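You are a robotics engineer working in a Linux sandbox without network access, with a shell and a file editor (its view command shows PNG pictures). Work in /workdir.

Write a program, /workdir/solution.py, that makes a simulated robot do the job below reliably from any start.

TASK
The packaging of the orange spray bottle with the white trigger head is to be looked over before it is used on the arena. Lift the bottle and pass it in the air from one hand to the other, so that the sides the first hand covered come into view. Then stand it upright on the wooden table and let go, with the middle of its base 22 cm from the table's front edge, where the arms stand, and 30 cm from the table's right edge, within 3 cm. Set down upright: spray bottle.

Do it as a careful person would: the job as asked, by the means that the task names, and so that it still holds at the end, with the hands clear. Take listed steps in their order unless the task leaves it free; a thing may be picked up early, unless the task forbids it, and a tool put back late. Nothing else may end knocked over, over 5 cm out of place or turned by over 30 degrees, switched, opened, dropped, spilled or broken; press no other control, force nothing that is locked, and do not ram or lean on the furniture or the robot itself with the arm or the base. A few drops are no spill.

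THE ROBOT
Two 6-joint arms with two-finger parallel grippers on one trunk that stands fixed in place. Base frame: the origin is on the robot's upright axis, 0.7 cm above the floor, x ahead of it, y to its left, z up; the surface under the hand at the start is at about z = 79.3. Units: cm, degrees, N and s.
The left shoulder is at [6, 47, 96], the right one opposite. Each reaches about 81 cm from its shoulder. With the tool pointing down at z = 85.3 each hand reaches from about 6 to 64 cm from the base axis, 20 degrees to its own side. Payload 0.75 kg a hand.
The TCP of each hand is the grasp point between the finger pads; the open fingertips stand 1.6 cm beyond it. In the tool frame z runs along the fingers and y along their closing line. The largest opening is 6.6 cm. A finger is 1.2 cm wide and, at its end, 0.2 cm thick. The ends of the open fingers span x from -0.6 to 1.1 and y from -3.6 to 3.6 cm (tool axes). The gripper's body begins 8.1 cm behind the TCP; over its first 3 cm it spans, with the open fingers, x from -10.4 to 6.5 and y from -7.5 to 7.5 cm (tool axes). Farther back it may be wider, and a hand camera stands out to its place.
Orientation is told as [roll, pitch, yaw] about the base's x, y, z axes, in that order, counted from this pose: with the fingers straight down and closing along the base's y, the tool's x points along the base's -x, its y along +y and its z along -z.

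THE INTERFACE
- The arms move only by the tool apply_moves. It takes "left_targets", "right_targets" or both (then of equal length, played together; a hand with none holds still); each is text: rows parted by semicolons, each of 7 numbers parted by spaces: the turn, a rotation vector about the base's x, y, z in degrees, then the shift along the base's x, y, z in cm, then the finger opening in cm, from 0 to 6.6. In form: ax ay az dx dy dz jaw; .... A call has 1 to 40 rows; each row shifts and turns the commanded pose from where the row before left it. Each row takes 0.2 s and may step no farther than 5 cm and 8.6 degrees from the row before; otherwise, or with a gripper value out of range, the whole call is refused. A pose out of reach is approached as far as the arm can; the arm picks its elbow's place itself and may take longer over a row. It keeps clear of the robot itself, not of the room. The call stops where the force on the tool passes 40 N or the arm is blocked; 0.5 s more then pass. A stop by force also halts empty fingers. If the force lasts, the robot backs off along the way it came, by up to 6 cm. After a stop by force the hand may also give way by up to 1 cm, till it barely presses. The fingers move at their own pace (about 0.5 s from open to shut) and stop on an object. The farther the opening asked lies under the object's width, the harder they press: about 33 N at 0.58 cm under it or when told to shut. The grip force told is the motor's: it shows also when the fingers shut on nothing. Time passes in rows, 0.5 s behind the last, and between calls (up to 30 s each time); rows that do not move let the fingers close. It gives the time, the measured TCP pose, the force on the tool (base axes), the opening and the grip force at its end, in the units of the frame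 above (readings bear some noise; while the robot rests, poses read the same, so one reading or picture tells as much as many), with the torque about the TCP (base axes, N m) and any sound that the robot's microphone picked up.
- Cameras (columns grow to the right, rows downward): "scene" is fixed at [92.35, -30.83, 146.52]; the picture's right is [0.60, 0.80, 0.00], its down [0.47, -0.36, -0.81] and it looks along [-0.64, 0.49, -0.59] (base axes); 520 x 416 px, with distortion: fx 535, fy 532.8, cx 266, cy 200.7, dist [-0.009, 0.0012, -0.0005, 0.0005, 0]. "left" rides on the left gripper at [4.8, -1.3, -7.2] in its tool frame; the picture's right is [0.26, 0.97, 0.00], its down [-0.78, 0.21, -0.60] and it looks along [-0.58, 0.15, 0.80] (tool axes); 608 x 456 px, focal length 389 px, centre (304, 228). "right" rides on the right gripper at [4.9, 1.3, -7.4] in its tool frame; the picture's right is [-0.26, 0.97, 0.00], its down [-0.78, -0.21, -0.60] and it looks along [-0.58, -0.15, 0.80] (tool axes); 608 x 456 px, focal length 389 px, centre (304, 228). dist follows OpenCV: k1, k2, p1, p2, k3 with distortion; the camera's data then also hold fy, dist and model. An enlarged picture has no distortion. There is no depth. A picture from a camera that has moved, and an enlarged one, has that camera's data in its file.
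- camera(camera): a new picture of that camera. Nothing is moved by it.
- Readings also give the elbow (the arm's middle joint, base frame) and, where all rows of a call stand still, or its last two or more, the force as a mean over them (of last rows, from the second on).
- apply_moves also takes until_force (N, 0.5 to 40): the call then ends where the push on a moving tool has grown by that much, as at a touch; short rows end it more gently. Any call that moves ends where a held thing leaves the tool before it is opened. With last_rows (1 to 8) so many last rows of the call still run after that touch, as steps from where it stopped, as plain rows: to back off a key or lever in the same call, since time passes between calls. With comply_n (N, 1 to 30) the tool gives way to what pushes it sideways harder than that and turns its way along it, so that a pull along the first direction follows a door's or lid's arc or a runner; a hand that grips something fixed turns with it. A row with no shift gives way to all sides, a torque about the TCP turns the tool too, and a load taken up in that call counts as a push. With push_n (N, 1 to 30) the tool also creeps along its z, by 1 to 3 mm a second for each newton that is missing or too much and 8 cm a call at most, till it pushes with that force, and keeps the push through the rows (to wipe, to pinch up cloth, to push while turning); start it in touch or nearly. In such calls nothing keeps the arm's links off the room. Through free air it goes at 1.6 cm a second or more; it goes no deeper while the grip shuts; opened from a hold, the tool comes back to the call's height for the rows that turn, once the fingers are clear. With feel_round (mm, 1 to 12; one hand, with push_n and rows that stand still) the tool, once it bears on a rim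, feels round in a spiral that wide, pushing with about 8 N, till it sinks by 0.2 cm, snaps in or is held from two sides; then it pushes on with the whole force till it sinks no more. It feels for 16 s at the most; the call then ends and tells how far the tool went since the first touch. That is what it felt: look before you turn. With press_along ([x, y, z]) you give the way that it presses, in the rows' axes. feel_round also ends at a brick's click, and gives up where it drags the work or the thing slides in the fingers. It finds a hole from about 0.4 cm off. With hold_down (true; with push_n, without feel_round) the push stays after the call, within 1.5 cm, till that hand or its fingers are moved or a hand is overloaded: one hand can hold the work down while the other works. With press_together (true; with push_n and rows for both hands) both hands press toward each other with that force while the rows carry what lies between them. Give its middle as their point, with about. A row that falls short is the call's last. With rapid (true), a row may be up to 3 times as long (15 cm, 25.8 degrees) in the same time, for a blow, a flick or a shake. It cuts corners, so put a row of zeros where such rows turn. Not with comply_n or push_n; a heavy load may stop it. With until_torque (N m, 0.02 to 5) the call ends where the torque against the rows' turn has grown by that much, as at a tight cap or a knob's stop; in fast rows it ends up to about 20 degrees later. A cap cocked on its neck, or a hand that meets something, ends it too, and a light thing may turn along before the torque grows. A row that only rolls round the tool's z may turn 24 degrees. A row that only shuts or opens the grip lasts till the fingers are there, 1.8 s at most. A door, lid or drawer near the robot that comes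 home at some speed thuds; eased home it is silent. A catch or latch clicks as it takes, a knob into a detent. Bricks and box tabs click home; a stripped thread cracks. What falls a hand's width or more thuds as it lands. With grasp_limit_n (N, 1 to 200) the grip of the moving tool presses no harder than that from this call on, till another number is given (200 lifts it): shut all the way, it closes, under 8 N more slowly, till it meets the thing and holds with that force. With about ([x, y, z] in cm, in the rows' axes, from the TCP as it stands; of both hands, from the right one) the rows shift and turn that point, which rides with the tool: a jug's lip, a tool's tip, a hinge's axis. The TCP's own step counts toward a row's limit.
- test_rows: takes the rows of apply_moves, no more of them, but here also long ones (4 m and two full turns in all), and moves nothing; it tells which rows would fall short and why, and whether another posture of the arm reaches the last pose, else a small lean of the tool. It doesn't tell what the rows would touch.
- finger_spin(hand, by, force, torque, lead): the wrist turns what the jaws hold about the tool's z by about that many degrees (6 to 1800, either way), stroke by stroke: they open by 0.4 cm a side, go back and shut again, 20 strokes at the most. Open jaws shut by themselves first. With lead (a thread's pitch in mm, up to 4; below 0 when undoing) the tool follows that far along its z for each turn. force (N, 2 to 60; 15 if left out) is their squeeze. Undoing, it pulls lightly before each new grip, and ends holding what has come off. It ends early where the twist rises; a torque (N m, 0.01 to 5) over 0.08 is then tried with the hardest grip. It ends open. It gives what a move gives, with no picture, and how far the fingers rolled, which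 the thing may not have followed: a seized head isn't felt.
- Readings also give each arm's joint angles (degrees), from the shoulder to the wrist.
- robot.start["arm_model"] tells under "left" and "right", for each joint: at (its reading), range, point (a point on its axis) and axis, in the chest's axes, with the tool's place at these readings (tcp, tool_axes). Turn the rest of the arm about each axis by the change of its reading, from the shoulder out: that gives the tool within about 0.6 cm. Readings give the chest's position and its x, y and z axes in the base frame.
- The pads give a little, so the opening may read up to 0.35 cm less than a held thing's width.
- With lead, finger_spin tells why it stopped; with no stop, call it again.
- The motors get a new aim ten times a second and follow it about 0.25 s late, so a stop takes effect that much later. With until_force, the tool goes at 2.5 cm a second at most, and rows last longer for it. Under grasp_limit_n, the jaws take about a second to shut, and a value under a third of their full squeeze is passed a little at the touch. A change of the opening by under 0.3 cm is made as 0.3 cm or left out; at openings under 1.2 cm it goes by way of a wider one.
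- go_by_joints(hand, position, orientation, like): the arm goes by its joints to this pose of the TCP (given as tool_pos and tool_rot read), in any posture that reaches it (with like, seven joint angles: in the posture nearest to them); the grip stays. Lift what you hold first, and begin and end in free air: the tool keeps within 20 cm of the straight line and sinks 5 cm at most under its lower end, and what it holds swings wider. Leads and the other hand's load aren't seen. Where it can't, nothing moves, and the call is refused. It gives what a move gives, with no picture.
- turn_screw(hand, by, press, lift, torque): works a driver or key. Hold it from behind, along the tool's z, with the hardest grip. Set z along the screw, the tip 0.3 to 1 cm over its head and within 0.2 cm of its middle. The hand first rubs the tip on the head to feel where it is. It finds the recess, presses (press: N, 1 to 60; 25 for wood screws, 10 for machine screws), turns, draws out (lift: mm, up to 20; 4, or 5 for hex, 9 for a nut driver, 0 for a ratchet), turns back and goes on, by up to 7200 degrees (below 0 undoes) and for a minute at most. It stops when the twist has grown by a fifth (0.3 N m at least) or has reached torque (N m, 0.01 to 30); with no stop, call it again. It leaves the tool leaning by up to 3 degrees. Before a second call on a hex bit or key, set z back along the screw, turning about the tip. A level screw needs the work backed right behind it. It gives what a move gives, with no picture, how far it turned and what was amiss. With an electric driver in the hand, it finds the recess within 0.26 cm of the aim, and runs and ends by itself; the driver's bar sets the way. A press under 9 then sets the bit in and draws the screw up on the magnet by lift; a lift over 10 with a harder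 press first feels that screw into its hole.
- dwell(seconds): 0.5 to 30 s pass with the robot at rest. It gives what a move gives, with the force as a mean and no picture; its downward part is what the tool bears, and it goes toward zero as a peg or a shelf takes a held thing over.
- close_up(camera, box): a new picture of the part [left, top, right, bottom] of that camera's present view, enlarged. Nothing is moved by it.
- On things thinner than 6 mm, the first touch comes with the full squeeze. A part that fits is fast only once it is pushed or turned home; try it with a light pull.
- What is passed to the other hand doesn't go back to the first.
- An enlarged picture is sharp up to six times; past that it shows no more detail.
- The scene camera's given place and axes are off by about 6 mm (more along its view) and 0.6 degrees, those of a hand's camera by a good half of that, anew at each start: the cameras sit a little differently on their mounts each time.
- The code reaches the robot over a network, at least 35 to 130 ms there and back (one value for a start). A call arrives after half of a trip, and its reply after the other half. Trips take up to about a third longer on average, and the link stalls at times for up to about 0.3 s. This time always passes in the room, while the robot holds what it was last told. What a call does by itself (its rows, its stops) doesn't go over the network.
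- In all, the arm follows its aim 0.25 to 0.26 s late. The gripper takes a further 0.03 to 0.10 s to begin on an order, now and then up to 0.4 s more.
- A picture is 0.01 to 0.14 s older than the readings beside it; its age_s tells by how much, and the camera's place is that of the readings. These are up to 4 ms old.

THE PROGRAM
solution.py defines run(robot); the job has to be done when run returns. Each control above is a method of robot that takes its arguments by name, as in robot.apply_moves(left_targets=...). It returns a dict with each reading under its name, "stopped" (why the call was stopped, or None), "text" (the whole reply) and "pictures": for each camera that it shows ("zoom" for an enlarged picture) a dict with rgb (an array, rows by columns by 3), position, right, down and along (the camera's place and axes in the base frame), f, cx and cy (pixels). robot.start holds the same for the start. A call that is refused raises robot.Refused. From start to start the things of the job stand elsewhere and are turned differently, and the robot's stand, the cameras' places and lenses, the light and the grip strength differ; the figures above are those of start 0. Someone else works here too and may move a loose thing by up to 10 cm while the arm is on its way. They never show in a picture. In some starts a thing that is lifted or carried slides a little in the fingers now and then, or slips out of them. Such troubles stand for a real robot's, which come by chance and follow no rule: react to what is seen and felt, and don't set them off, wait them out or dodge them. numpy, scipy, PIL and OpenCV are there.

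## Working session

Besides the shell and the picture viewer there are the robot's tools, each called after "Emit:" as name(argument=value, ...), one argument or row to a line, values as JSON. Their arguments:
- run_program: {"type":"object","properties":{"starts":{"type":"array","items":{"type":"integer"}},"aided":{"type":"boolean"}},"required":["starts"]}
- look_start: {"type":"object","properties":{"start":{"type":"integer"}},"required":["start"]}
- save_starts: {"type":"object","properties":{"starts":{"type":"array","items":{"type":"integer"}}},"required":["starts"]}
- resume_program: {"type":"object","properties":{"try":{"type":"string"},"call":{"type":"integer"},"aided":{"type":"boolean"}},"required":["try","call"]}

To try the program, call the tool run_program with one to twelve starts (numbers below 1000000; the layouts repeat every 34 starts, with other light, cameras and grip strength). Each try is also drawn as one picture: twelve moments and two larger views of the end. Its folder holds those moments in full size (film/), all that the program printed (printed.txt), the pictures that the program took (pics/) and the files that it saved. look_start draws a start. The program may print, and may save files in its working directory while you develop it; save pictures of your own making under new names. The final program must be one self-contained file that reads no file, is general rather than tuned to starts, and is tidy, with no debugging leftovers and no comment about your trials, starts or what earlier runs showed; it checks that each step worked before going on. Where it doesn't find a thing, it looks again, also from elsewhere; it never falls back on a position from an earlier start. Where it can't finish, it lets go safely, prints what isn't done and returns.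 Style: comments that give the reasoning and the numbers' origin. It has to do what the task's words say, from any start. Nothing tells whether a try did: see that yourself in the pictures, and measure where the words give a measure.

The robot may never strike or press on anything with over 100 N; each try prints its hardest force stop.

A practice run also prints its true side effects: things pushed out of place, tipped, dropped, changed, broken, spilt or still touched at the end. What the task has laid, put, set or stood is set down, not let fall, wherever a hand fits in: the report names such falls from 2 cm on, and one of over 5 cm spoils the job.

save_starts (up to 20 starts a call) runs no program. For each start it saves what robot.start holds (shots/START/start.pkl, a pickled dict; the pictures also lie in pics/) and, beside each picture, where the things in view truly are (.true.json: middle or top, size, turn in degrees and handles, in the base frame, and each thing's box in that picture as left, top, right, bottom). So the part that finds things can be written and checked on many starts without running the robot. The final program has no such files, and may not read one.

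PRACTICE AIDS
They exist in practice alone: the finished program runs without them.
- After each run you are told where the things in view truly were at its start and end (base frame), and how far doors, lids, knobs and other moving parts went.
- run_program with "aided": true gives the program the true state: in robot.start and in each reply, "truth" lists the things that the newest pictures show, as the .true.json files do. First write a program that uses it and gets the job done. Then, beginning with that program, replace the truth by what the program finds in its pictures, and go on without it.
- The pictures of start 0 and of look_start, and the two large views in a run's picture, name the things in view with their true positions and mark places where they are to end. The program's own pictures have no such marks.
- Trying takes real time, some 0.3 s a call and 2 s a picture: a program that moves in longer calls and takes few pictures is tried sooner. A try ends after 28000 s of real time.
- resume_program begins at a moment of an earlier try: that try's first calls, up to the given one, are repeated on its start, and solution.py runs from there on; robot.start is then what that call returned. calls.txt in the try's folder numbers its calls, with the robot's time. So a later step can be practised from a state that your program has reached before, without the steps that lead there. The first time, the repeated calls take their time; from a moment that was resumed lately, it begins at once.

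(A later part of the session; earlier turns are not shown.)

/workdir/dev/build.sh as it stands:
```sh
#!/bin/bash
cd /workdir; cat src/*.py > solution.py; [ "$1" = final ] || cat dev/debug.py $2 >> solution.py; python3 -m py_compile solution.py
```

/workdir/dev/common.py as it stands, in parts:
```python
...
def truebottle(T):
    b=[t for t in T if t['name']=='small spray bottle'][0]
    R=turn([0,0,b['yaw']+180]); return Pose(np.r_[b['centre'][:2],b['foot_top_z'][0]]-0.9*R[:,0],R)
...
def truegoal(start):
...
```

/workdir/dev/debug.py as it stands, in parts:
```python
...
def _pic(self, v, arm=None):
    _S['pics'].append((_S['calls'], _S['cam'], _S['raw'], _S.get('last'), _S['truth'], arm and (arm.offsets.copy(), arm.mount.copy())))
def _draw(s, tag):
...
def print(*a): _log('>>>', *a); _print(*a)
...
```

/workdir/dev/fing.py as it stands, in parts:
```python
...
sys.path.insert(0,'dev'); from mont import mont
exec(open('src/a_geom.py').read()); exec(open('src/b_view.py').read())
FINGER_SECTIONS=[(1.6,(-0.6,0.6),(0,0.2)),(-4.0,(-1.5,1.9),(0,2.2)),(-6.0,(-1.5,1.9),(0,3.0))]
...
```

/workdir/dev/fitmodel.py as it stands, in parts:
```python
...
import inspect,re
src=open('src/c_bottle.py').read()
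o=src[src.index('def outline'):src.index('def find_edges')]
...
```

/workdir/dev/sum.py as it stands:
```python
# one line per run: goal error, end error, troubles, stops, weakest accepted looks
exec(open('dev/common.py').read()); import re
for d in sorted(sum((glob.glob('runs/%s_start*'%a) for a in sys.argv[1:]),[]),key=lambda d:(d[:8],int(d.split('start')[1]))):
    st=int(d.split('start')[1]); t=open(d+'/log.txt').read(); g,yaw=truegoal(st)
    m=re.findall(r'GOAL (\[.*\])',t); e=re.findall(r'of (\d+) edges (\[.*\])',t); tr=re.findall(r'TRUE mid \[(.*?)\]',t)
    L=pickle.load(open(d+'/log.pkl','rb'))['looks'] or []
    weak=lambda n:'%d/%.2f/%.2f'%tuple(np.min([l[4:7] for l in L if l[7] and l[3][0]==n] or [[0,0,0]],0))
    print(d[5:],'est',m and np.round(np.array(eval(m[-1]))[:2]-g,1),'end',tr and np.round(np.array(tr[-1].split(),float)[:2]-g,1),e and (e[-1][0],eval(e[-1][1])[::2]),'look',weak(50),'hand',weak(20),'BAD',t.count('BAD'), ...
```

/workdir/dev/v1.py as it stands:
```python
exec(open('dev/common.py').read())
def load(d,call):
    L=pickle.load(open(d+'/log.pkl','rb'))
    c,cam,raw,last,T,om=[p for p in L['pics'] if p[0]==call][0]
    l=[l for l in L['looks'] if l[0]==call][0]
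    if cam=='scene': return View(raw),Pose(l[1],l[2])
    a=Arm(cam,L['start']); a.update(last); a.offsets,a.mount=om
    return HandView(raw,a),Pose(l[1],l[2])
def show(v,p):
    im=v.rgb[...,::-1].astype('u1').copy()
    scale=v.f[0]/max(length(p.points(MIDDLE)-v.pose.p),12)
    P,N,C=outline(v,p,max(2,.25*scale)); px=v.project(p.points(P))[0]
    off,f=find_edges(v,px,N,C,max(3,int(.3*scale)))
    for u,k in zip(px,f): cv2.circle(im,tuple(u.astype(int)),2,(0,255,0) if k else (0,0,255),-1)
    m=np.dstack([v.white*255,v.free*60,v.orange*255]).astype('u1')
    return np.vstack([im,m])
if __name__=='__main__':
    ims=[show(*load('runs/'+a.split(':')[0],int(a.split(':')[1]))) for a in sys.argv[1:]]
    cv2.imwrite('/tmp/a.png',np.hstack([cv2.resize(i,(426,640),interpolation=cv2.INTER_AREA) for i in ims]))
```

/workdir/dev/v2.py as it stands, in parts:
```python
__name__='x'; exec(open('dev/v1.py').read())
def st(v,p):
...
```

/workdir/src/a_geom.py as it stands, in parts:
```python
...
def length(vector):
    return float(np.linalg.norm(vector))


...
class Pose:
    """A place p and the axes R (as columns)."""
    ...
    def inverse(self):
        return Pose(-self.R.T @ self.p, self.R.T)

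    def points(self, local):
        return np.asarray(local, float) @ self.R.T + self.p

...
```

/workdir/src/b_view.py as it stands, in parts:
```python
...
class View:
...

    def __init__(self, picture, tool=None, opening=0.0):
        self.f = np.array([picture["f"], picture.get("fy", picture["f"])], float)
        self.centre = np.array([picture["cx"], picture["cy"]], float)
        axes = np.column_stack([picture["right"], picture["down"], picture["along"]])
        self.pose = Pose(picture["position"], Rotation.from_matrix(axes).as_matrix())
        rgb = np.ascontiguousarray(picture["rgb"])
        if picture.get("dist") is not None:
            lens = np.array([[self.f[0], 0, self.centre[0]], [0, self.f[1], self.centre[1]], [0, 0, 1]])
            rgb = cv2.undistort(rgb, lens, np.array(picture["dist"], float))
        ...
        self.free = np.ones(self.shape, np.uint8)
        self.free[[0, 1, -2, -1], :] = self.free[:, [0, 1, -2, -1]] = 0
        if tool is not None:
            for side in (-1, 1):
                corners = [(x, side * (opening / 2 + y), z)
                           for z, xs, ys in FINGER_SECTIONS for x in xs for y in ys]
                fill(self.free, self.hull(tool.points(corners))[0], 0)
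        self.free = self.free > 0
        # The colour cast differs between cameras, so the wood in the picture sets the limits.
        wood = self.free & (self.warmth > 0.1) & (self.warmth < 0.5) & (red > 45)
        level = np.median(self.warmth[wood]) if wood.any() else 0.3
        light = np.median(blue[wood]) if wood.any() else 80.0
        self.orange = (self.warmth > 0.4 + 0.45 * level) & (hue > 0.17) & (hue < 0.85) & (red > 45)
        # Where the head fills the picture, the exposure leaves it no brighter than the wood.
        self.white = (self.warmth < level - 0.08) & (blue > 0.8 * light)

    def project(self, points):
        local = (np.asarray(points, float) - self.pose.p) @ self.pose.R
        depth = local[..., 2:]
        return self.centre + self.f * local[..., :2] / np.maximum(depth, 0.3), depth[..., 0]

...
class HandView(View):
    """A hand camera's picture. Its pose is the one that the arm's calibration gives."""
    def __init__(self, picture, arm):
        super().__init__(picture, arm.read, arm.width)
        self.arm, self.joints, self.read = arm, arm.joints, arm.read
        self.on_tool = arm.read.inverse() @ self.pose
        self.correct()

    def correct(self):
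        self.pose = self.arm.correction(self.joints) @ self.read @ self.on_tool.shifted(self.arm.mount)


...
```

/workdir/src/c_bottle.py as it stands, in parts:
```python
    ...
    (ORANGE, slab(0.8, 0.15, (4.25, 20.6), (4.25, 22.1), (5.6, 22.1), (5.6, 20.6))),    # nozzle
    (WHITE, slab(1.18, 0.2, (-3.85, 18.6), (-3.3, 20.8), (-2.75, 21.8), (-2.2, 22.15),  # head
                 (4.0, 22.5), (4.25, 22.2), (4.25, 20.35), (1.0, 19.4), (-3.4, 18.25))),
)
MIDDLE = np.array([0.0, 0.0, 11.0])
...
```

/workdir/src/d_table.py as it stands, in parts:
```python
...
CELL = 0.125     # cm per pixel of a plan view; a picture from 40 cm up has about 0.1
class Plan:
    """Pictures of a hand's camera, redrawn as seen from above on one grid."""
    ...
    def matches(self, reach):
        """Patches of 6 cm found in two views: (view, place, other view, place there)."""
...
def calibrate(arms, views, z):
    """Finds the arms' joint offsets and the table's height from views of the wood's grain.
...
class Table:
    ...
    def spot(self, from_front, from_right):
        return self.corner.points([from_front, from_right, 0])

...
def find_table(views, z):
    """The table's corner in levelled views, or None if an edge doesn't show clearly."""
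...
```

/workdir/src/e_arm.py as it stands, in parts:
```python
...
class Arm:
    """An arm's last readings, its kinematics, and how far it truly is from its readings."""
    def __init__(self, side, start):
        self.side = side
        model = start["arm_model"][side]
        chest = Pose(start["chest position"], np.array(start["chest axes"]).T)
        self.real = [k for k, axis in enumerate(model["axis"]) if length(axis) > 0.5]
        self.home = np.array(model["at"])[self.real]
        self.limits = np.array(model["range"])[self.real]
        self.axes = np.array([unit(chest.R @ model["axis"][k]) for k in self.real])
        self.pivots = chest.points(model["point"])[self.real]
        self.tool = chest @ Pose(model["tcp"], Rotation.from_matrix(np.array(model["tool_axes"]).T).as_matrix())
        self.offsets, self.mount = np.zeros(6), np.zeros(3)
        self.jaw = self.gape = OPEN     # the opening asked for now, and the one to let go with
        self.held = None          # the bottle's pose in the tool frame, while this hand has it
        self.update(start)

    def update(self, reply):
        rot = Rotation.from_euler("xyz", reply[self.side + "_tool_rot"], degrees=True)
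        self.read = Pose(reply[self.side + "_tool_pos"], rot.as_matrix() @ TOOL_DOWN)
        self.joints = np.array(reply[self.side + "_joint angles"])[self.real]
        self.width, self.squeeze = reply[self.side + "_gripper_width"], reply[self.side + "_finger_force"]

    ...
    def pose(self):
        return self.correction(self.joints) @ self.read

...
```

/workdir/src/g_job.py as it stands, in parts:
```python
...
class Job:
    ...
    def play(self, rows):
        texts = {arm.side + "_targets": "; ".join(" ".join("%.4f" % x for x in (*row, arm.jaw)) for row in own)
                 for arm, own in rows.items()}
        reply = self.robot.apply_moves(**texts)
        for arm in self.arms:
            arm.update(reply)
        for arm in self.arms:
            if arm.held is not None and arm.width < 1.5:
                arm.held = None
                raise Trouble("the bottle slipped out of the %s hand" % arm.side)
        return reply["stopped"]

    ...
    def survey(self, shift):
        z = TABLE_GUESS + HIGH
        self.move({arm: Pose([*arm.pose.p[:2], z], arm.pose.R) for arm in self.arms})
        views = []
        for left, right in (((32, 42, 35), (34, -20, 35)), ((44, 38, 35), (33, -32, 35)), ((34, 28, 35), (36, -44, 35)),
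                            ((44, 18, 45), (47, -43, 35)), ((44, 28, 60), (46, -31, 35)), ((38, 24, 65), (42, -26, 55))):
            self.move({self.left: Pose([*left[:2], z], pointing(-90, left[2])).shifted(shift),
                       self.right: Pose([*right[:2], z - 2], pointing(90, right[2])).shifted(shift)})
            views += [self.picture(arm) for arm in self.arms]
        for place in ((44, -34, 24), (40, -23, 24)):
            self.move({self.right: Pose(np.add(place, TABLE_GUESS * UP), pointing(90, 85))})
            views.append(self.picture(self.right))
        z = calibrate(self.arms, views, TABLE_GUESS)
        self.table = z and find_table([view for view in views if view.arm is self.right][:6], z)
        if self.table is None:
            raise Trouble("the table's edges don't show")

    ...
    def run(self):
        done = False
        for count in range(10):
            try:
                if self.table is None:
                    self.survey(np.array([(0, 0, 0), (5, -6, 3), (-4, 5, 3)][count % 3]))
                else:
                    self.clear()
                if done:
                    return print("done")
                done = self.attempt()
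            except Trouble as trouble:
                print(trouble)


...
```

```bash
cd /workdir && python3 - <<'E'
s=open('src/b_view.py').read()
s=s.replace("def __init__(self, picture, tool=None, opening=0.0):","def __init__(self, picture, tool=None, opening=0.0, wood=None):")
a=s.index("        # The colour cast differs"); b=s.index("    def project")
s=s[:a]+'''        # The colour cast differs between cameras, so the limits go by the warmth of the wood.
        # White lies about 0.18 below it. The fingers are as neutral, but darker.
        if wood is None:
            brown = self.free & (self.warmth > 0.1) & (self.warmth < 0.5) & (red > 45)
            wood = np.median(self.warmth[brown]) if brown.any() else 0.25
        self.wood = wood
        self.orange = (self.warmth > 0.4 + 0.45 * wood) & (hue > 0.17) & (hue < 0.85) & (red > 45)
        self.white = (self.warmth < wood - 0.1) & (blue > 85)

'''+s[b:]
s=s.replace("super().__init__(picture, arm.read, arm.width)","super().__init__(picture, arm.read, arm.width, arm.wood)")
open('src/b_view.py','w').write(s)
s=open('src/e_arm.py').read().replace("        self.jaw = self.gape","        self.wood = None          # how warm the table looks to this hand's camera\n        self.jaw = self.gape")
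open('src/e_arm.py','w').write(s)
s=open('src/c_bottle.py').read().replace("(-3.85, 18.6)","(-3.85, 18.4)").replace("(-3.4, 18.25)","(-3.5, 18.15)")
open('src/c_bottle.py','w').write(s)
s=open('src/g_job.py').read().replace("        for place in ((44, -34, 24)","        for arm in self.arms:\n            arm.wood = np.median([view.wood for view in views if view.arm is arm])\n        for place in ((44, -34, 24)")
s=s.replace("for count in range(10):","for count in range(6):")
open('src/g_job.py','w').write(s)
s=open('dev/debug.py').read().replace("arm.mount.copy())))","arm.mount.copy(), arm.wood)))")
open('dev/debug.py','w').write(s)
s=open('dev/v1.py').read().replace("a.offsets,a.mount=om","a.offsets,a.mount,a.wood=om")
open('dev/v1.py','w').write(s)
E
dev/build.sh
```

```text
(no output)
```

Emit:
run_program(
  starts=[10,13,1,2,4,5,6,7],
  aided=true,
)

```text
start 10: the program ran to its end; ended at 91 s after 75 calls; force stops 0; side effects: none; picture: runs/014_start10/film.png
truly, at the start (base frame, cm): small spray bottle middle [42.1, 24.3, 90.3], turned -91.0 degrees; table front strip top [35.5, 31.2, 79.1], turned -91.0 degrees; small spray bottle trigger middle [42.2, 27.3, 97.1], turned to -0.0 degrees (shut 0.0, open 20.0); blue armour brick middle [55.9, 18.4, 83.2], turned 9.0 degrees; trophy cup middle [55.0, -14.0, 84.3], turned -101.0 degrees; white flipper toy robot rear wheels middle [56.3, 18.5, 80.2], turned to -0.0 degrees (shut 0.0, open 360.0); white flipper toy robot middle [60.0, 19.1, 81.0], turned 9.0 degrees; grey scoop of the white robot middle [61.6, 19.4, 81.5], turned to -0.0 degrees (shut 0.0, open 70.0); white flipper toy robot front wheels middle [60.7, 19.2, 80.2], turned to -0.0 degrees (shut 0.0, open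 360.0); red score dial middle [56.6, -26.8, 80.8], turned to 0.0 degrees (shut 0.0, open 200.0)
truly, at the end (base frame, cm): small spray bottle middle [41.1, -12.0, 90.3], turned -96.0 degrees; table front strip top [35.5, 31.2, 79.1], turned -91.0 degrees; small spray bottle trigger middle [41.4, -8.9, 97.1], turned to -0.0 degrees (shut 0.0, open 20.0); blue score dial middle [56.5, -35.9, 80.8], turned to 0.0 degrees (shut 0.0, open 200.0); red score dial middle [56.6, -26.8, 80.8], turned to 0.0 degrees (shut 0.0, open 200.0); blue armour brick middle [55.9, 18.4, 83.2], turned 9.0 degrees; trophy cup middle [55.0, -14.0, 84.3], turned -101.0 degrees; white flipper toy robot rear wheels middle [56.3, 18.5, 80.2], turned to -0.0 degrees (shut 0.0, open 360.0); white flipper toy robot middle [60.0, 19.1, 81.0], turned 9.0 degrees
truly, parts that move: small spray bottle trigger turns from 0 (shut) to 20 (open) degrees: -0 at the start, -0 to -0 on the way, -0 at the end; white flipper toy robot rear wheels turns from 0 (shut) to 360 (open) degrees: -0 at the start, -0 to -0 on the way, -0 at the end; grey scoop of the white robot turns from 0 (shut) to 70 (open) degrees: -0 at the start, -0 to -0 on the way, -0 at the end; white flipper toy robot front wheels turns from 0 (shut) to 360 (open) degrees: -0 at the start, -0 to -0 on the way, -0 at the end; red score dial turns from 0 (shut) to 200 (open) degrees: 0 at the start, 0 to 0 on the way, 0 at the end; green flipper toy robot rear wheels turns from 0 (shut) to 360 (open) degrees: -0 at the start, -0 to -0 on the way, -0 at the end; blue score dial turns from 0 (shut) to 200 (open) degrees: 0 at the start, 0 to 0 on the way, 0 at the end
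done

start 13: the program ran to its end; ended at 100 s after 77 calls; force stops 0; side effects: none; picture: runs/014_start13/film.png
truly, at the start (base frame, cm): small spray bottle middle [54.7, 4.4, 91.4], turned -84.0 degrees; table front strip top [42.5, 21.3, 80.2], turned -84.0 degrees; yellow armour brick middle [61.1, 68.2, 84.3], turned -14.0 degrees; small spray bottle trigger middle [54.4, 7.5, 98.2], turned to -0.0 degrees (shut 0.0, open 20.0); grey flywheel middle [65.4, 67.2, 84.6], turned to 0.0 degrees (shut 0.0, open 360.0); red spinner toy robot middle [64.5, 67.4, 82.3], turned -14.0 degrees; thin black rod middle [63.6, 80.3, 80.4], turned -84.0 degrees; green flipper toy robot middle [66.4, 50.6, 82.1], turned 31.0 degrees; grey scoop of the green robot middle [67.8, 51.5, 82.6], turned to -0.0 degrees (shut 0.0, open 70.0); trophy cup middle [67.3, -21.2, 85.4], turned -94.0 degrees
truly, at the end (base frame, cm): small spray bottle middle [55.4, -21.2, 91.4], turned -125.0 degrees; table front strip top [42.5, 21.3, 80.2], turned -84.0 degrees; small spray bottle trigger middle [57.2, -18.7, 98.2], turned to -0.0 degrees (shut 0.0, open 20.0)
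truly, parts that move: small spray bottle trigger turns from 0 (shut) to 20 (open) degrees: -0 at the start, -0 to -0 on the way, -0 at the end; grey flywheel turns from 0 (shut) to 360 (open) degrees: 0 at the start, 0 to 0 on the way, 0 at the end; grey scoop of the green robot turns from 0 (shut) to 70 (open) degrees: -0 at the start, -0 to -0 on the way, -0 at the end; blue score dial turns from 0 (shut) to 200 (open) degrees: 0 at the start, 0 to 0 on the way, 0 at the end; red score dial turns from 0 (shut) to 200 (open) degrees: 0 at the start, 0 to 0 on the way, 0 at the end; grey scoop of the white robot turns from 0 (shut) to 70 (open) degrees: -0 at the start, -0 to -0 on the way, -0 at the end; white flipper toy robot rear wheels turns from 0 (shut) to 360 (open) degrees: -0 at the start, -0 to -0 on the way, -0 at the end; white flipper toy robot front wheels turns from 0 (shut) to 360 (open) degrees: -0 at the start, -0 to -0 on the way, -0 at the end
done

start 1: the program ran to its end; ended at 125 s after 98 calls; force stops 0; side effects: none; picture: runs/014_start1/film.png
truly, at the start (base frame, cm): small spray bottle middle [52.7, 32.4, 91.1], turned -84.0 degrees; table front strip top [38.5, 37.3, 79.8], turned -84.0 degrees; trophy cup middle [63.4, -5.2, 85.1], turned -94.0 degrees
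truly, at the end (base frame, cm): small spray bottle middle [51.8, -5.2, 91.1], turned -114.0 degrees; table front strip top [38.5, 37.3, 79.8], turned -84.0 degrees; small spray bottle trigger middle [53.0, -2.4, 97.9], turned to -0.0 degrees (shut 0.0, open 20.0); blue armour brick middle [60.3, 27.2, 84.0], turned 16.0 degrees; white flipper toy robot rear wheels middle [60.7, 27.3, 81.0], turned to -0.0 degrees (shut 0.0, open 360.0); white flipper toy robot middle [64.2, 28.3, 81.7], turned 16.0 degrees
truly, parts that move: small spray bottle trigger turns from 0 (shut) to 20 (open) degrees: -0 at the start, -0 to -0 on the way, -0 at the end; red score dial turns from 0 (shut) to 200 (open) degrees: 0 at the start, 0 to 0 on the way, 0 at the end; blue score dial turns from 0 (shut) to 200 (open) degrees: 0 at the start, 0 to 0 on the way, 0 at the end; white flipper toy robot rear wheels turns from 0 (shut) to 360 (open) degrees: -0 at the start, -0 to -0 on the way, -0 at the end; grey scoop of the white robot turns from 0 (shut) to 70 (open) degrees: -0 at the start, -0 to -0 on the way, -0 at the end; white flipper toy robot front wheels turns from 0 (shut) to 360 (open) degrees: -0 at the start, -0 to -0 on the way, -0 at the end; green flipper toy robot rear wheels turns from 0 (shut) to 360 (open) degrees: -0 at the start, -0 to -0 on the way, -0 at the end; dial turns from 0 (shut) to 355 (open) degrees: 0 at the start, 0 to 0 on the way, 0 at the end
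the bottle slipped out of the left hand
done

start 2: the program ran to its end; ended at 347 s after 282 calls; force stops 0; side effects: spray is still touched; picture: runs/014_start2/film.png
truly, at the start (base frame, cm): small spray bottle middle [50.8, 21.4, 92.1], turned -93.0 degrees; table front strip top [39.6, 30.6, 80.9], turned -93.0 degrees; trophy cup middle [56.8, -15.5, 86.2], turned -103.0 degrees; red score dial middle [57.8, -28.3, 82.6], turned to 0.0 degrees (shut 0.0, open 200.0); small spray bottle trigger middle [51.0, 24.5, 98.9], turned to -0.0 degrees (shut 0.0, open 20.0); blue armour brick middle [59.3, 16.9, 85.1], turned 7.0 degrees; blue score dial middle [57.2, -37.4, 82.6], turned to 0.0 degrees (shut 0.0, open 200.0); grey flywheel middle [70.0, 71.9, 85.3], turned to 0.0 degrees (shut 0.0, open 360.0); white flipper toy robot middle [63.4, 17.4, 82.8], turned 7.0 degrees
truly, at the end (base frame, cm): small spray bottle middle [44.6, 1.9, 100.1], turned -91.0 degrees; table front strip top [39.6, 30.6, 80.9], turned -93.0 degrees; small spray bottle trigger middle [44.6, 5.0, 106.9], turned to -0.0 degrees (shut 0.0, open 20.0); trophy cup middle [56.8, -15.5, 86.2], turned -103.0 degrees; blue armour brick middle [59.3, 16.9, 85.1], turned 7.0 degrees; white flipper toy robot middle [63.4, 17.4, 82.8], turned 7.0 degrees; grey scoop of the white robot middle [65.1, 17.6, 83.3], turned to -0.0 degrees (shut 0.0, open 70.0); red score dial middle [57.8, -28.3, 82.6], turned to 0.0 degrees (shut 0.0, open 200.0); sponge middle [77.5, 19.3, 82.5]
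truly, parts that move: red score dial turns from 0 (shut) to 200 (open) degrees: 0 at the start, 0 to 0 on the way, 0 at the end; small spray bottle trigger turns from 0 (shut) to 20 (open) degrees: -0 at the start, -0 to -0 on the way, -0 at the end; blue score dial turns from 0 (shut) to 200 (open) degrees: 0 at the start, 0 to 0 on the way, 0 at the end; grey flywheel turns from 0 (shut) to 360 (open) degrees: 0 at the start, 0 to 0 on the way, 0 at the end; grey scoop of the white robot turns from 0 (shut) to 70 (open) degrees: -0 at the start, -0 to -0 on the way, -0 at the end; white flipper toy robot rear wheels turns from 0 (shut) to 360 (open) degrees: -0 at the start, -0 to -0 on the way, -0 at the end; white flipper toy robot front wheels turns from 0 (shut) to 360 (open) degrees: -0 at the start, -0 to -0 on the way, -0 at the end
the right hand has no proper hold
the right hand has no proper hold
the right hand has no proper hold
the right hand has no proper hold
the bottle slipped out of the left hand
the right hand has no proper hold

start 4: the program ran to its end; ended at 89 s after 75 calls; force stops 0; side effects: none; picture: runs/014_start4/film.png
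truly, at the start (base frame, cm): small spray bottle middle [36.1, 15.0, 90.6], turned -86.0 degrees; table front strip top [37.1, 32.9, 79.4], turned -86.0 degrees; small spray bottle trigger middle [35.9, 18.0, 97.4], turned to -0.0 degrees (shut 0.0, open 20.0); blue armour brick middle [58.5, 21.9, 83.6], turned 14.0 degrees; trophy cup middle [60.3, -10.5, 84.6], turned -96.0 degrees; white flipper toy robot rear wheels middle [58.9, 22.0, 80.5], turned to -0.0 degrees (shut 0.0, open 360.0); white flipper toy robot middle [62.5, 22.9, 81.3], turned 14.0 degrees; red score dial middle [63.0, -23.0, 81.1], turned to 0.0 degrees (shut 0.0, open 200.0); blue score dial middle [63.7, -32.1, 81.1], turned to 0.0 degrees (shut 0.0, open 200.0)
truly, at the end (base frame, cm): small spray bottle middle [48.1, -10.9, 90.6], turned -117.0 degrees; table front strip top [37.1, 32.9, 79.4], turned -86.0 degrees; small spray bottle trigger middle [49.5, -8.2, 97.4], turned to -0.0 degrees (shut 0.0, open 20.0); blue armour brick middle [58.5, 21.9, 83.6], turned 14.0 degrees; white flipper toy robot rear wheels middle [58.9, 22.0, 80.5], turned to -0.0 degrees (shut 0.0, open 360.0); blue score dial middle [63.7, -32.1, 81.1], turned to 0.0 degrees (shut 0.0, open 200.0); white flipper toy robot middle [62.5, 22.9, 81.3], turned 14.0 degrees
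truly, parts that move: small spray bottle trigger turns from 0 (shut) to 20 (open) degrees: -0 at the start, -0 to -0 on the way, -0 at the end; white flipper toy robot rear wheels turns from 0 (shut) to 360 (open) degrees: -0 at the start, -0 to -0 on the way, -0 at the end; red score dial turns from 0 (shut) to 200 (open) degrees: 0 at the start, 0 to 0 on the way, 0 at the end; blue score dial turns from 0 (shut) to 200 (open) degrees: 0 at the start, 0 to 0 on the way, 0 at the end; grey scoop of the white robot turns from 0 (shut) to 70 (open) degrees: -0 at the start, -0 to -0 on the way, -0 at the end; white flipper toy robot front wheels turns from 0 (shut) to 360 (open) degrees: -0 at the start, -0 to -0 on the way, -0 at the end; green flipper toy robot rear wheels turns from 0 (shut) to 360 (open) degrees: -0 at the start, -0 to -0 on the way, -0 at the end; grey scoop of the green robot turns from 0 (shut) to 70 (open) degrees: -0 at the start, -0 to -0 on the way, -0 at the end
done

start 5: the program ran to its end; ended at 91 s after 72 calls; force stops 0; side effects: none; picture: runs/014_start5/film.png
truly, at the start (base frame, cm): small spray bottle middle [50.5, 17.5, 90.3], turned -93.0 degrees; trophy cup middle [61.9, -17.4, 84.3], turned -103.0 degrees; red score dial middle [63.0, -30.2, 80.8], turned to 0.0 degrees (shut 0.0, open 200.0); blue score dial middle [62.6, -39.3, 80.8], turned to 0.0 degrees (shut 0.0, open 200.0); small spray bottle trigger middle [50.7, 20.5, 97.1], turned to -0.0 degrees (shut 0.0, open 20.0); grey flywheel middle [74.1, 70.2, 83.5], turned to 0.0 degrees (shut 0.0, open 360.0)
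truly, at the end (base frame, cm): small spray bottle middle [50.1, -15.7, 90.3], turned -115.0 degrees; table front strip top [44.1, 28.6, 79.1], turned -93.0 degrees; small spray bottle trigger middle [51.4, -12.9, 97.1], turned to -0.0 degrees (shut 0.0, open 20.0); blue score dial middle [62.6, -39.3, 80.8], turned to 0.0 degrees (shut 0.0, open 200.0); red score dial middle [63.0, -30.2, 80.8], turned to 0.0 degrees (shut 0.0, open 200.0)
truly, parts that move: red score dial turns from 0 (shut) to 200 (open) degrees: 0 at the start, 0 to 0 on the way, 0 at the end; blue score dial turns from 0 (shut) to 200 (open) degrees: 0 at the start, 0 to 0 on the way, 0 at the end; small spray bottle trigger turns from 0 (shut) to 20 (open) degrees: -0 at the start, -0 to -0 on the way, -0 at the end; grey flywheel turns from 0 (shut) to 360 (open) degrees: 0 at the start, 0 to 0 on the way, 0 at the end; white flipper toy robot rear wheels turns from 0 (shut) to 360 (open) degrees: -0 at the start, -0 to -0 on the way, -0 at the end; grey scoop of the white robot turns from 0 (shut) to 70 (open) degrees: -0 at the start, -0 to -0 on the way, -0 at the end; white flipper toy robot front wheels turns from 0 (shut) to 360 (open) degrees: -0 at the start, -0 to -0 on the way, -0 at the end
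done

start 6: the program ran to its end; ended at 95 s after 77 calls; force stops 0; side effects: none; picture: runs/014_start6/film.png
truly, at the start (base frame, cm): small spray bottle middle [43.9, 0.2, 90.9], turned -94.0 degrees; table front strip top [38.9, 26.5, 79.6], turned -94.0 degrees; blue armour brick middle [63.7, 49.7, 83.8], turned 21.0 degrees; trophy cup middle [56.0, -19.7, 84.9], turned -104.0 degrees; small spray bottle trigger middle [44.1, 3.2, 97.7], turned to -0.0 degrees (shut 0.0, open 20.0); grey flywheel middle [69.4, 67.6, 84.0], turned to 0.0 degrees (shut 0.0, open 360.0); red score dial middle [56.9, -32.5, 81.3], turned to 0.0 degrees (shut 0.0, open 200.0); green flipper toy robot middle [67.5, 51.2, 81.5], turned 21.0 degrees; blue score dial middle [56.3, -41.6, 81.3], turned to 0.0 degrees (shut 0.0, open 200.0)
truly, at the end (base frame, cm): small spray bottle middle [43.7, -17.5, 90.9], turned -96.0 degrees; table front strip top [38.9, 26.5, 79.6], turned -94.0 degrees; small spray bottle trigger middle [44.0, -14.4, 97.7], turned to -0.0 degrees (shut 0.0, open 20.0); blue score dial middle [56.3, -41.6, 81.3], turned to 0.0 degrees (shut 0.0, open 200.0); red score dial middle [56.9, -32.5, 81.3], turned to 0.0 degrees (shut 0.0, open 200.0); trophy cup middle [56.0, -19.7, 84.9], turned -104.0 degrees; blue armour brick middle [63.7, 49.7, 83.8], turned 21.0 degrees
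truly, parts that move: small spray bottle trigger turns from 0 (shut) to 20 (open) degrees: -0 at the start, -0 to -0 on the way, -0 at the end; grey flywheel turns from 0 (shut) to 360 (open) degrees: 0 at the start, 0 to 0 on the way, 0 at the end; red score dial turns from 0 (shut) to 200 (open) degrees: 0 at the start, 0 to 0 on the way, 0 at the end; blue score dial turns from 0 (shut) to 200 (open) degrees: 0 at the start, 0 to 0 on the way, 0 at the end; grey scoop of the white robot turns from 0 (shut) to 70 (open) degrees: -0 at the start, -0 to -0 on the way, -0 at the end; white flipper toy robot rear wheels turns from 0 (shut) to 360 (open) degrees: -0 at the start, -0 to -0 on the way, -0 at the end; white flipper toy robot front wheels turns from 0 (shut) to 360 (open) degrees: -0 at the start, -0 to -0 on the way, -0 at the end
done

start 7: the program ran to its end; ended at 94 s after 75 calls; force stops 0; side effects: none; picture: runs/014_start7/film.png
truly, at the start (base frame, cm): small spray bottle middle [51.4, 10.3, 91.8], turned -87.0 degrees; table front strip top [42.4, 35.4, 80.6], turned -87.0 degrees; small spray bottle trigger middle [51.2, 13.4, 98.6], turned to -0.0 degrees (shut 0.0, open 20.0); blue armour brick middle [63.6, 24.0, 84.8], turned 13.0 degrees; white flipper toy robot rear wheels middle [64.0, 24.1, 81.7], turned to -0.0 degrees (shut 0.0, open 360.0)
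truly, at the end (base frame, cm): small spray bottle middle [53.0, -8.2, 91.8], turned -116.0 degrees; table front strip top [42.4, 35.4, 80.6], turned -87.0 degrees; small spray bottle trigger middle [54.3, -5.5, 98.6], turned to -0.0 degrees (shut 0.0, open 20.0); blue armour brick middle [63.6, 24.0, 84.8], turned 13.0 degrees
truly, parts that move: small spray bottle trigger turns from 0 (shut) to 20 (open) degrees: -0 at the start, -0 to -0 on the way, -0 at the end; white flipper toy robot rear wheels turns from 0 (shut) to 360 (open) degrees: -0 at the start, -0 to -0 on the way, -0 at the end; red score dial turns from 0 (shut) to 200 (open) degrees: 0 at the start, 0 to 0 on the way, 0 at the end; grey scoop of the white robot turns from 0 (shut) to 70 (open) degrees: -0 at the start, -0 to -0 on the way, -0 at the end; white flipper toy robot front wheels turns from 0 (shut) to 360 (open) degrees: -0 at the start, -0 to -0 on the way, -0 at the end; blue score dial turns from 0 (shut) to 200 (open) degrees: 0 at the start, 0 to 0 on the way, 0 at the end
done
```

```bash
cd /workdir && python3 dev/sum.py 014; grep -B3 '>>>' runs/014_start2/log.txt | cut -c1-170 | sed -n '1,9p;21,24p'; grep -B2 'slipped' runs/014_start1/log.txt | cut -c1-150; grep -A8 slipped runs/014_start[12]/log.txt | grep look | cut -c20-190 | head -4; for d in runs/014*; do grep -h ' r 3 \[0. 0. 0.\]' $d/log.txt | head -1 | sed 's/.* w //'; done | tr '\n' ';'; grep -h survey runs/014*/log.txt | cut -c1-110
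```

```text
014_start1 est [0.1 0.1] end [0.  0.7] ('1708', [0.2, 0.3]) look 128/0.81/0.91 hand 33/0.51/0.84 BAD 0 stops 1
014_start2 est [ 1.8 -1.6] end [-0.1 16. ] ('1248', [0.2, 0.36]) look 65/0.42/0.73 hand 31/0.42/0.87 BAD 24 stops 1
014_start4 est [0.5 0.3] end [-0.6 -0.2] ('1530', [0.2, 0.24]) look 117/0.72/0.80 hand 46/0.50/0.89 BAD 1 stops 0
014_start5 est [0.1 0.1] end [-0.1  0.4] ('1751', [0.29, 0.35]) look 100/0.72/0.87 hand 24/0.45/0.87 BAD 2 stops 0
014_start6 est [-0.3  0.2] end [-0.4  0.7] ('2044', [0.15, 0.36]) look 117/0.74/0.88 hand 37/0.57/0.89 BAD 0 stops 0
014_start7 est [0.2 0.6] end [-0.3  0.2] ('1489', [0.2, 0.25]) look 106/0.72/0.93 hand 20/0.42/0.90 BAD 0 stops 0
014_start10 est [-1.6 -0.1] end [-2.   1.1] ('1921', [0.31, 0.36]) look 109/0.75/0.87 hand 41/0.75/0.96 BAD 0 stops 0
014_start13 est [-0.1  0.4] end [-0.5  0.7] ('1695', [0.26, 0.33]) look 104/0.69/0.93 hand 33/0.47/0.91 BAD 0 stops 0
#47 61s r 2 [-0.1 -0.   0.7] -> [ 46.9  -0.6 107.4] F [-12.  -8.  -2.] w 6.6 0.1 
  look 48 right  98 0.69 0.94 mid [ 49.2  -2.1 102.3] foot 91.0 yaw 84 tilt [0.5 0.7] tcp [ 0.3 -0.3 15.1] | TRUE mid [ 44.4   1.3 100.1] foot 88.7 yaw 88 tilt 2
#49 63s r 3 [0. 0. 0.] -> [ 46.6  -0.4 107.4] F [-12.  -6.  -0.] w 3.1 32.7 
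>>> the right hand has no proper hold
--
  look 98 right  113 0.73 0.96 mid [ 49.2  -2.2 102.5] foot 91.2 yaw 88 tilt [ 3.3 -0.2] tcp [-0.1 -0.4 15.3] | TRUE mid [ 44.5   1.  100.4] foot 89.1 yaw 89 tilt 1
#99 124s r 2 [-0.4  0.4 -0.1] -> [ 46.6  -0.6 107.8] F [-18.  -9.  -2.] w 6.6 0.0 
#100 126s r 3 [0. 0. 0.] -> [ 46.6  -0.7 107.8] F [-14.  -8.   1.] w 2.93 32.6 
>>> the right hand has no proper hold
#249 306s l 3 [0. 0. 0.] -> [ 45.2   7.5 100.7] F [ 2. -0.  5.] w 2.38 33.4 
  look 250 left BAD 13 0.28 0.89 mid [45.2  7.  91.3] foot 80.1 yaw 96 tilt [-1.1 -0.5] tcp [ 0.  -0.1 20.3] | TRUE mid [45.9  8.8 92.2] foot 80.9 yaw 96 tilt 2
#251 309s l 9 [-0.   0.2  7.2] -> [ 45.5   7.6 105.4] F [-1.  0.  1.] w 0.0 22.5 stopped in row 8 (left hand): the held thing left the tool; the commanded p
>>> the bottle slipped out of the left hand
  look 34 left  43 0.78 0.84 mid [53.1 30.8 91.1] foot 79.9 yaw 114 tilt [-1.4 -0.2] tcp [ 0.3 -0.2 20.1] | TRUE mid [52.9 31.6 91.1] foot 79.8 yaw 10
#35 46s l 9 [-0.1 -0.   7.4] -> [ 53.4  31.8 106.8] F [-6. -2. -1.] w 0.0 15.5 stopped in row 9 (left hand): the held thing left the tool; the command
>>> the bottle slipped out of the left hand
.txt-  look 43 scene  122 0.71 0.79 mid [54.4 31.  92.4] foot 81.2 yaw 112 tilt [-0.2  0.1] tcp  | TRUE mid [52.5 30.2 91.1] foot 79.8 yaw 108 tilt 0
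.txt-  look 257 scene  119 0.77 0.85 mid [45.3 10.2 93. ] foot 81.8 yaw 101 tilt [ 0.1 -0.4] tcp  | TRUE mid [45.   9.  92.1] foot 80.9 yaw 98 tilt 0
.txt-  look 259 left  164 0.92 0.91 mid [44.2  7.5 91.9] foot 80.7 yaw 98 tilt [-0.3  0.1] tcp [ 9.4 -0.4 34.1] | TRUE mid [45.   9.  92.1] foot 80.9 yaw 98 tilt 0
2.46 21.9 ;2.52 32.2 ;2.54 33.6 ;3.1 32.7 ;2.86 21.0 ;2.45 27.5 ;2.44 33.1 ;2.45 33.2 ;survey [ 0.9 -0.   0.2 -0.9 -1.9  0.9 -0.1  0.   0.2] [ 0.  -0.2 -0.1 -0.1 -0.7 -1.3 -0.1  0.   0.3] n [136 12
survey [-0.3 -0.2  0.2  2.4 -0.2  0.7  0.1  0.1  0.3] [ 1.8 -0.2  0.2 -5.3 -0.2 -5.7 -0.1  0.1  0.4] n [138 28
survey [ 0.4 -0.4  0.2 -1.1  0.3  1.8  0.  -0.1  0.1] [ 0.8 -0.5  0.6 -0.7 -2.8 -1.2  0.3 -0.   0.2] n [129  9
survey [ 0.9 -0.6  1.4  1.6 -3.2 -4.2  0.   0.7  0.6] [-2.8  2.8 -3.6 -4.   0.9 -0.1  1.3  0.5 -0.2] n [ 78 13
survey [ 0.2  0.3  0.4 -0.9 -1.1  0.9 -0.2 -0.   0.3] [ 0.8 -0.4  1.  -1.4 -3.   1.2 -0.  -0.1  0.1] n [ 90 17
survey [ 0.3 -0.5  0.5  0.1 -2.6  1.  -0.3  0.1  0.2] [ 0.6 -0.6  0.4 -2.3 -1.2 -0.2 -0.4  0.1  0.6] n [ 57 21
survey [ 1.  -0.8  0.6 -1.1 -1.6  1.7  0.1  0.   0.5] [ 0.1 -0.7  0.5 -0.5  0.1 -0.5 -0.1  0.   0.6] n [104 27
survey [-0.7 -0.6  0.3  1.2  2.2  2.6  0.1 -0.1 -0.1] [ 0.8 -0.4  0.2 -0.6 -2.1 -0.6 -0.1 -0.1 -0.4] n [ 73 10
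```

```bash
cd /workdir && cat > dev/s2.py <<'E'
exec(open('dev/common.py').read())
cv2.setNumThreads(1)
def loadsurvey(d):
    L=pickle.load(open(d+'/log.pkl','rb'))
    arms={s:Arm(s,L['start']) for s in('left','right')}; views=[]
    for call,cam,raw,last,T,_ in L['pics']:
        if cam=='scene': break
        arms[cam].update(last); views.append(HandView(raw,arms[cam]))
    return L,arms,views
if __name__=='__main__':
    L,arms,views=loadsurvey(sys.argv[1])
    print({k:v for k,v in L['pics'][1][2].items() if k!='rgb'})
    z=calibrate(list(arms.values()),views,80.); st,ow,d=calibrate.info
    print(z,st[:18]); print(st[18:-1].reshape(-1,6)); print(np.percentile(d,[25,50,75,90]))
    P=Plan(views,z); F=P.matches(.8)
    col=sum(c*s[...,None] for c,s in zip(P.colour,P.seen))/np.maximum(np.sum(P.seen,0),1)[...,None]
    im=np.ascontiguousarray((np.exp(col)-10).clip(0,255)[...,::-1].astype('u1'))
    for a,p,b,q in F:
        u=(p-P.low)/CELL; cv2.circle(im,tuple(u.astype(int)),1,(0,255,0),-1); cv2.line(im,tuple(u.astype(int)),tuple((u+(q-p)/CELL*5).astype(int)),(255,0,0) if views[a].arm is views[b].arm else (0,0,255),1)
    cv2.imwrite('/tmp/a.png',im.transpose(1,0,2)[::-1,::-1])
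E
python3 dev/s2.py runs/014_start2
```

```text
{'position': array([ 35.65, -19.62, 119.35]), 'right': array([ 0.96, -0.22, -0.16]), 'down': array([-0.21, -0.98,  0.08]), 'along': array([-0.17, -0.04, -0.98]), 'f': 388.7, 'cx': 304.0, 'cy': 228.0, 'age_s': 0.13}
80.48012871346083 [ 0.93 -0.56  1.45  1.59 -3.15 -4.18  0.    0.66  0.6  -2.82  2.83 -3.62 -4.    0.87 -0.14  1.29  0.52 -0.18]
[[-0.34 -0.03  0.08 -0.05 -0.16  0.01]
 [-0.47 -0.93  0.36  0.07  0.23  0.55]
 [-0.35  0.09  0.19 -0.19  0.11 -0.  ]
 [-0.55  0.35  0.31 -0.08  0.06 -0.14]
 [-0.22  0.08  0.19  0.13 -0.03  0.28]
 [-0.49  1.04  0.39 -0.26  0.09 -0.23]
 [ 0.27  0.04  0.14 -0.01 -0.01 -0.07]
 [-0.84  0.47  0.06  0.11 -0.07 -0.11]
 [ 0.16 -0.2  -0.08 -0.06 -0.02 -0.19]
 [-0.7  -0.46 -0.18  0.16 -0.1   0.23]
 [ 0.12 -0.29 -0.1   0.08 -0.11 -0.08]
 [ 0.07 -0.56 -0.3   0.09  0.16 -0.26]
 [ 1.58  0.39 -1.36  0.02 -0.24 -0.06]
 [ 1.19  0.2  -0.46 -0.01  0.09  0.07]]
[0.03 0.06 0.18 0.53]
```

View /tmp/a.png

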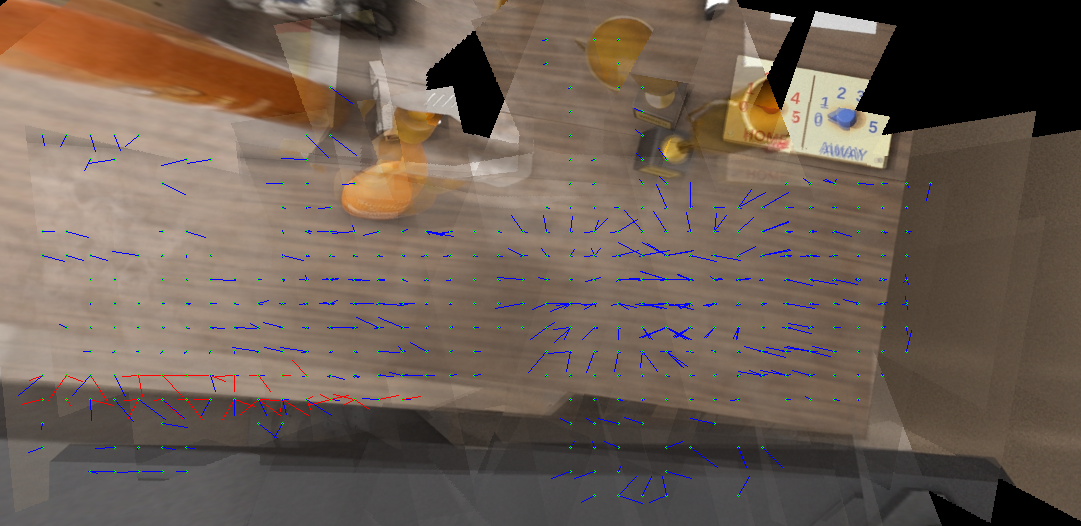

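```bash
cd /workdir && cat > dev/s3.py <<'E'
__name__='x'; exec(open('dev/s2.py').read())
import os
if os.environ.get('X'): exec(os.environ['X'])
def ev(d):
    L,arms,views=loadsurvey(d); st=int(d.split('start')[1]); t=time.time()
    z=calibrate(list(arms.values()),views,80.); t=time.time()-t
    if z is None: return d[5:]+' None'
    s,ow,ap=calibrate.info
    T=find_table([v for v in views if v.arm.side=='right' and v.pose.R[2,2]<-.88],z)
    if T is None: return d[5:]+' no table '+str(find_table.info[0].ravel())
    g=T.spot(22,30); gt=truegoal(st)[0]; pics={p[0]:p for p in L['pics']}; E={}
    for l in L['looks']:
        c,cam,raw,last,Tr,om=pics[l[0]]
        if cam=='scene' or not l[7] or l[3][0]<40 or not Tr: continue
        a=Arm(cam,L['start']); a.update(last); a.offsets,a.mount=om[:2]
        v=HandView(raw,a); rel=v.pose.inverse()@Pose(l[1],l[2]); a.offsets,a.mount=arms[cam].offsets,arms[cam].mount; v.correct()
        tb=truebottle(Tr); e=(v.pose@rel).points(MIDDLE)-tb.points(MIDDLE)
        if cam=='right' or cam not in E: E[cam]=e
        if cam=='left': zt=tb.p[2] if 'zt' not in dir() else zt
    fin=g[:2]-E['right'][:2]-gt
    return '%s %.0fs dz %.1f goal %s L %s R %s FIN %.1f mnt %s %s n %s %.2f'%(d[5:],t,z-zt,np.round(g[:2]-gt,1),np.round(E['left'],1),np.round(E['right'],1),length(fin),np.round(s[6:9],1),np.round(s[15:18],1),np.bincount(ow[ap<.15].ravel(),minlength=len(views))[-2:],(ap<.15).mean())
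from multiprocessing.dummy import Pool
ds=sorted(sum((glob.glob('runs/%s*'%a) for a in sys.argv[1:]),[]))
for r in Pool(2).map(ev,ds): print(r)
E
OMP_NUM_THREADS=1 python3 dev/s3.py 013_start0 013_start15 013_start22 014
```

```text
013_start0 13s dz 0.2 goal [-0.6  0. ] L [-0.1 -0.1  1.2] R [-0.4 -0.5  0.5] FIN 0.5 mnt [ 0.4  0.1 -0.6] [-0.4 -0.   0.4] n [422 378] 0.82
013_start15 12s dz 0.3 goal [-0.1  0. ] L [-0.6  0.1  0.7] R [-0.4 -0.3  0.6] FIN 0.4 mnt [ 0.1 -0.   0.4] [-0.6  0.1  0.3] n [218 163] 0.83
013_start22 14s dz 0.4 goal [-0.3  0.3] L [-0.2 -0.1  0.7] R [-0.3 -0.3  0.7] FIN 0.6 mnt [-0.3  0.  -0.1] [-0.1  0.   0.1] n [353 337] 0.84
014_start1 12s dz 0.5 goal [0.1 0.1] L [0.2 0.1 1. ] R [-0.1 -0.2  0.6] FIN 0.4 mnt [-0.1  0.   0.2] [-0.1  0.   0.3] n [422 404] 0.82
014_start10 12s dz 0.4 goal [-1.6 -0.1] L [ 0.1 -0.3  0.9] R [ 0.1 -0.8  0.4] FIN 1.8 mnt [0.1 0.1 0.3] [-0.1  0.1  0.4] n [144 221] 0.78
014_start13 12s dz 0.1 goal [-0.1  0.4] L [0.  0.6 0.9] R [0.1 0.2 0.3] FIN 0.3 mnt [ 0.  -0.1  0.1] [ 0.3 -0.   0.2] n [471 421] 0.83
014_start2 12s dz -0.4 goal [ 1.8 -1.6] L [-0.5 -1.7 -0.1] R [ 4.7 -3.1  2.2] FIN 3.3 mnt [0.  0.7 0.6] [ 1.3  0.5 -0.2] n [27 16] 0.72
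014_start4 12s dz 0.0 goal [0.5 0.3] L [0.4 0.3 0.7] R [ 0.6 -0.1  0.4] FIN 0.5 mnt [-0.2 -0.   0.3] [-0.  -0.1  0.1] n [290 233] 0.78
014_start5 12s dz 0.4 goal [0.1 0.1] L [ 0.3 -0.2  1. ] R [ 0.  -0.4  0.4] FIN 0.5 mnt [-0.3  0.1  0.2] [-0.4  0.1  0.6] n [353 300] 0.83
014_start6 12s dz 0.4 goal [-0.3  0.2] L [0.1 0.3 1.1] R [-0.1 -0.4  0.6] FIN 0.6 mnt [0.1 0.  0.5] [-0.1  0.   0.6] n [362 322] 0.83
014_start7 12s dz 0.6 goal [0.2 0.6] L [0.1 0.6 1. ] R [0.5 0.3 0.5] FIN 0.4 mnt [ 0.1 -0.1 -0.1] [-0.1 -0.1 -0.4] n [364 326] 0.78
```

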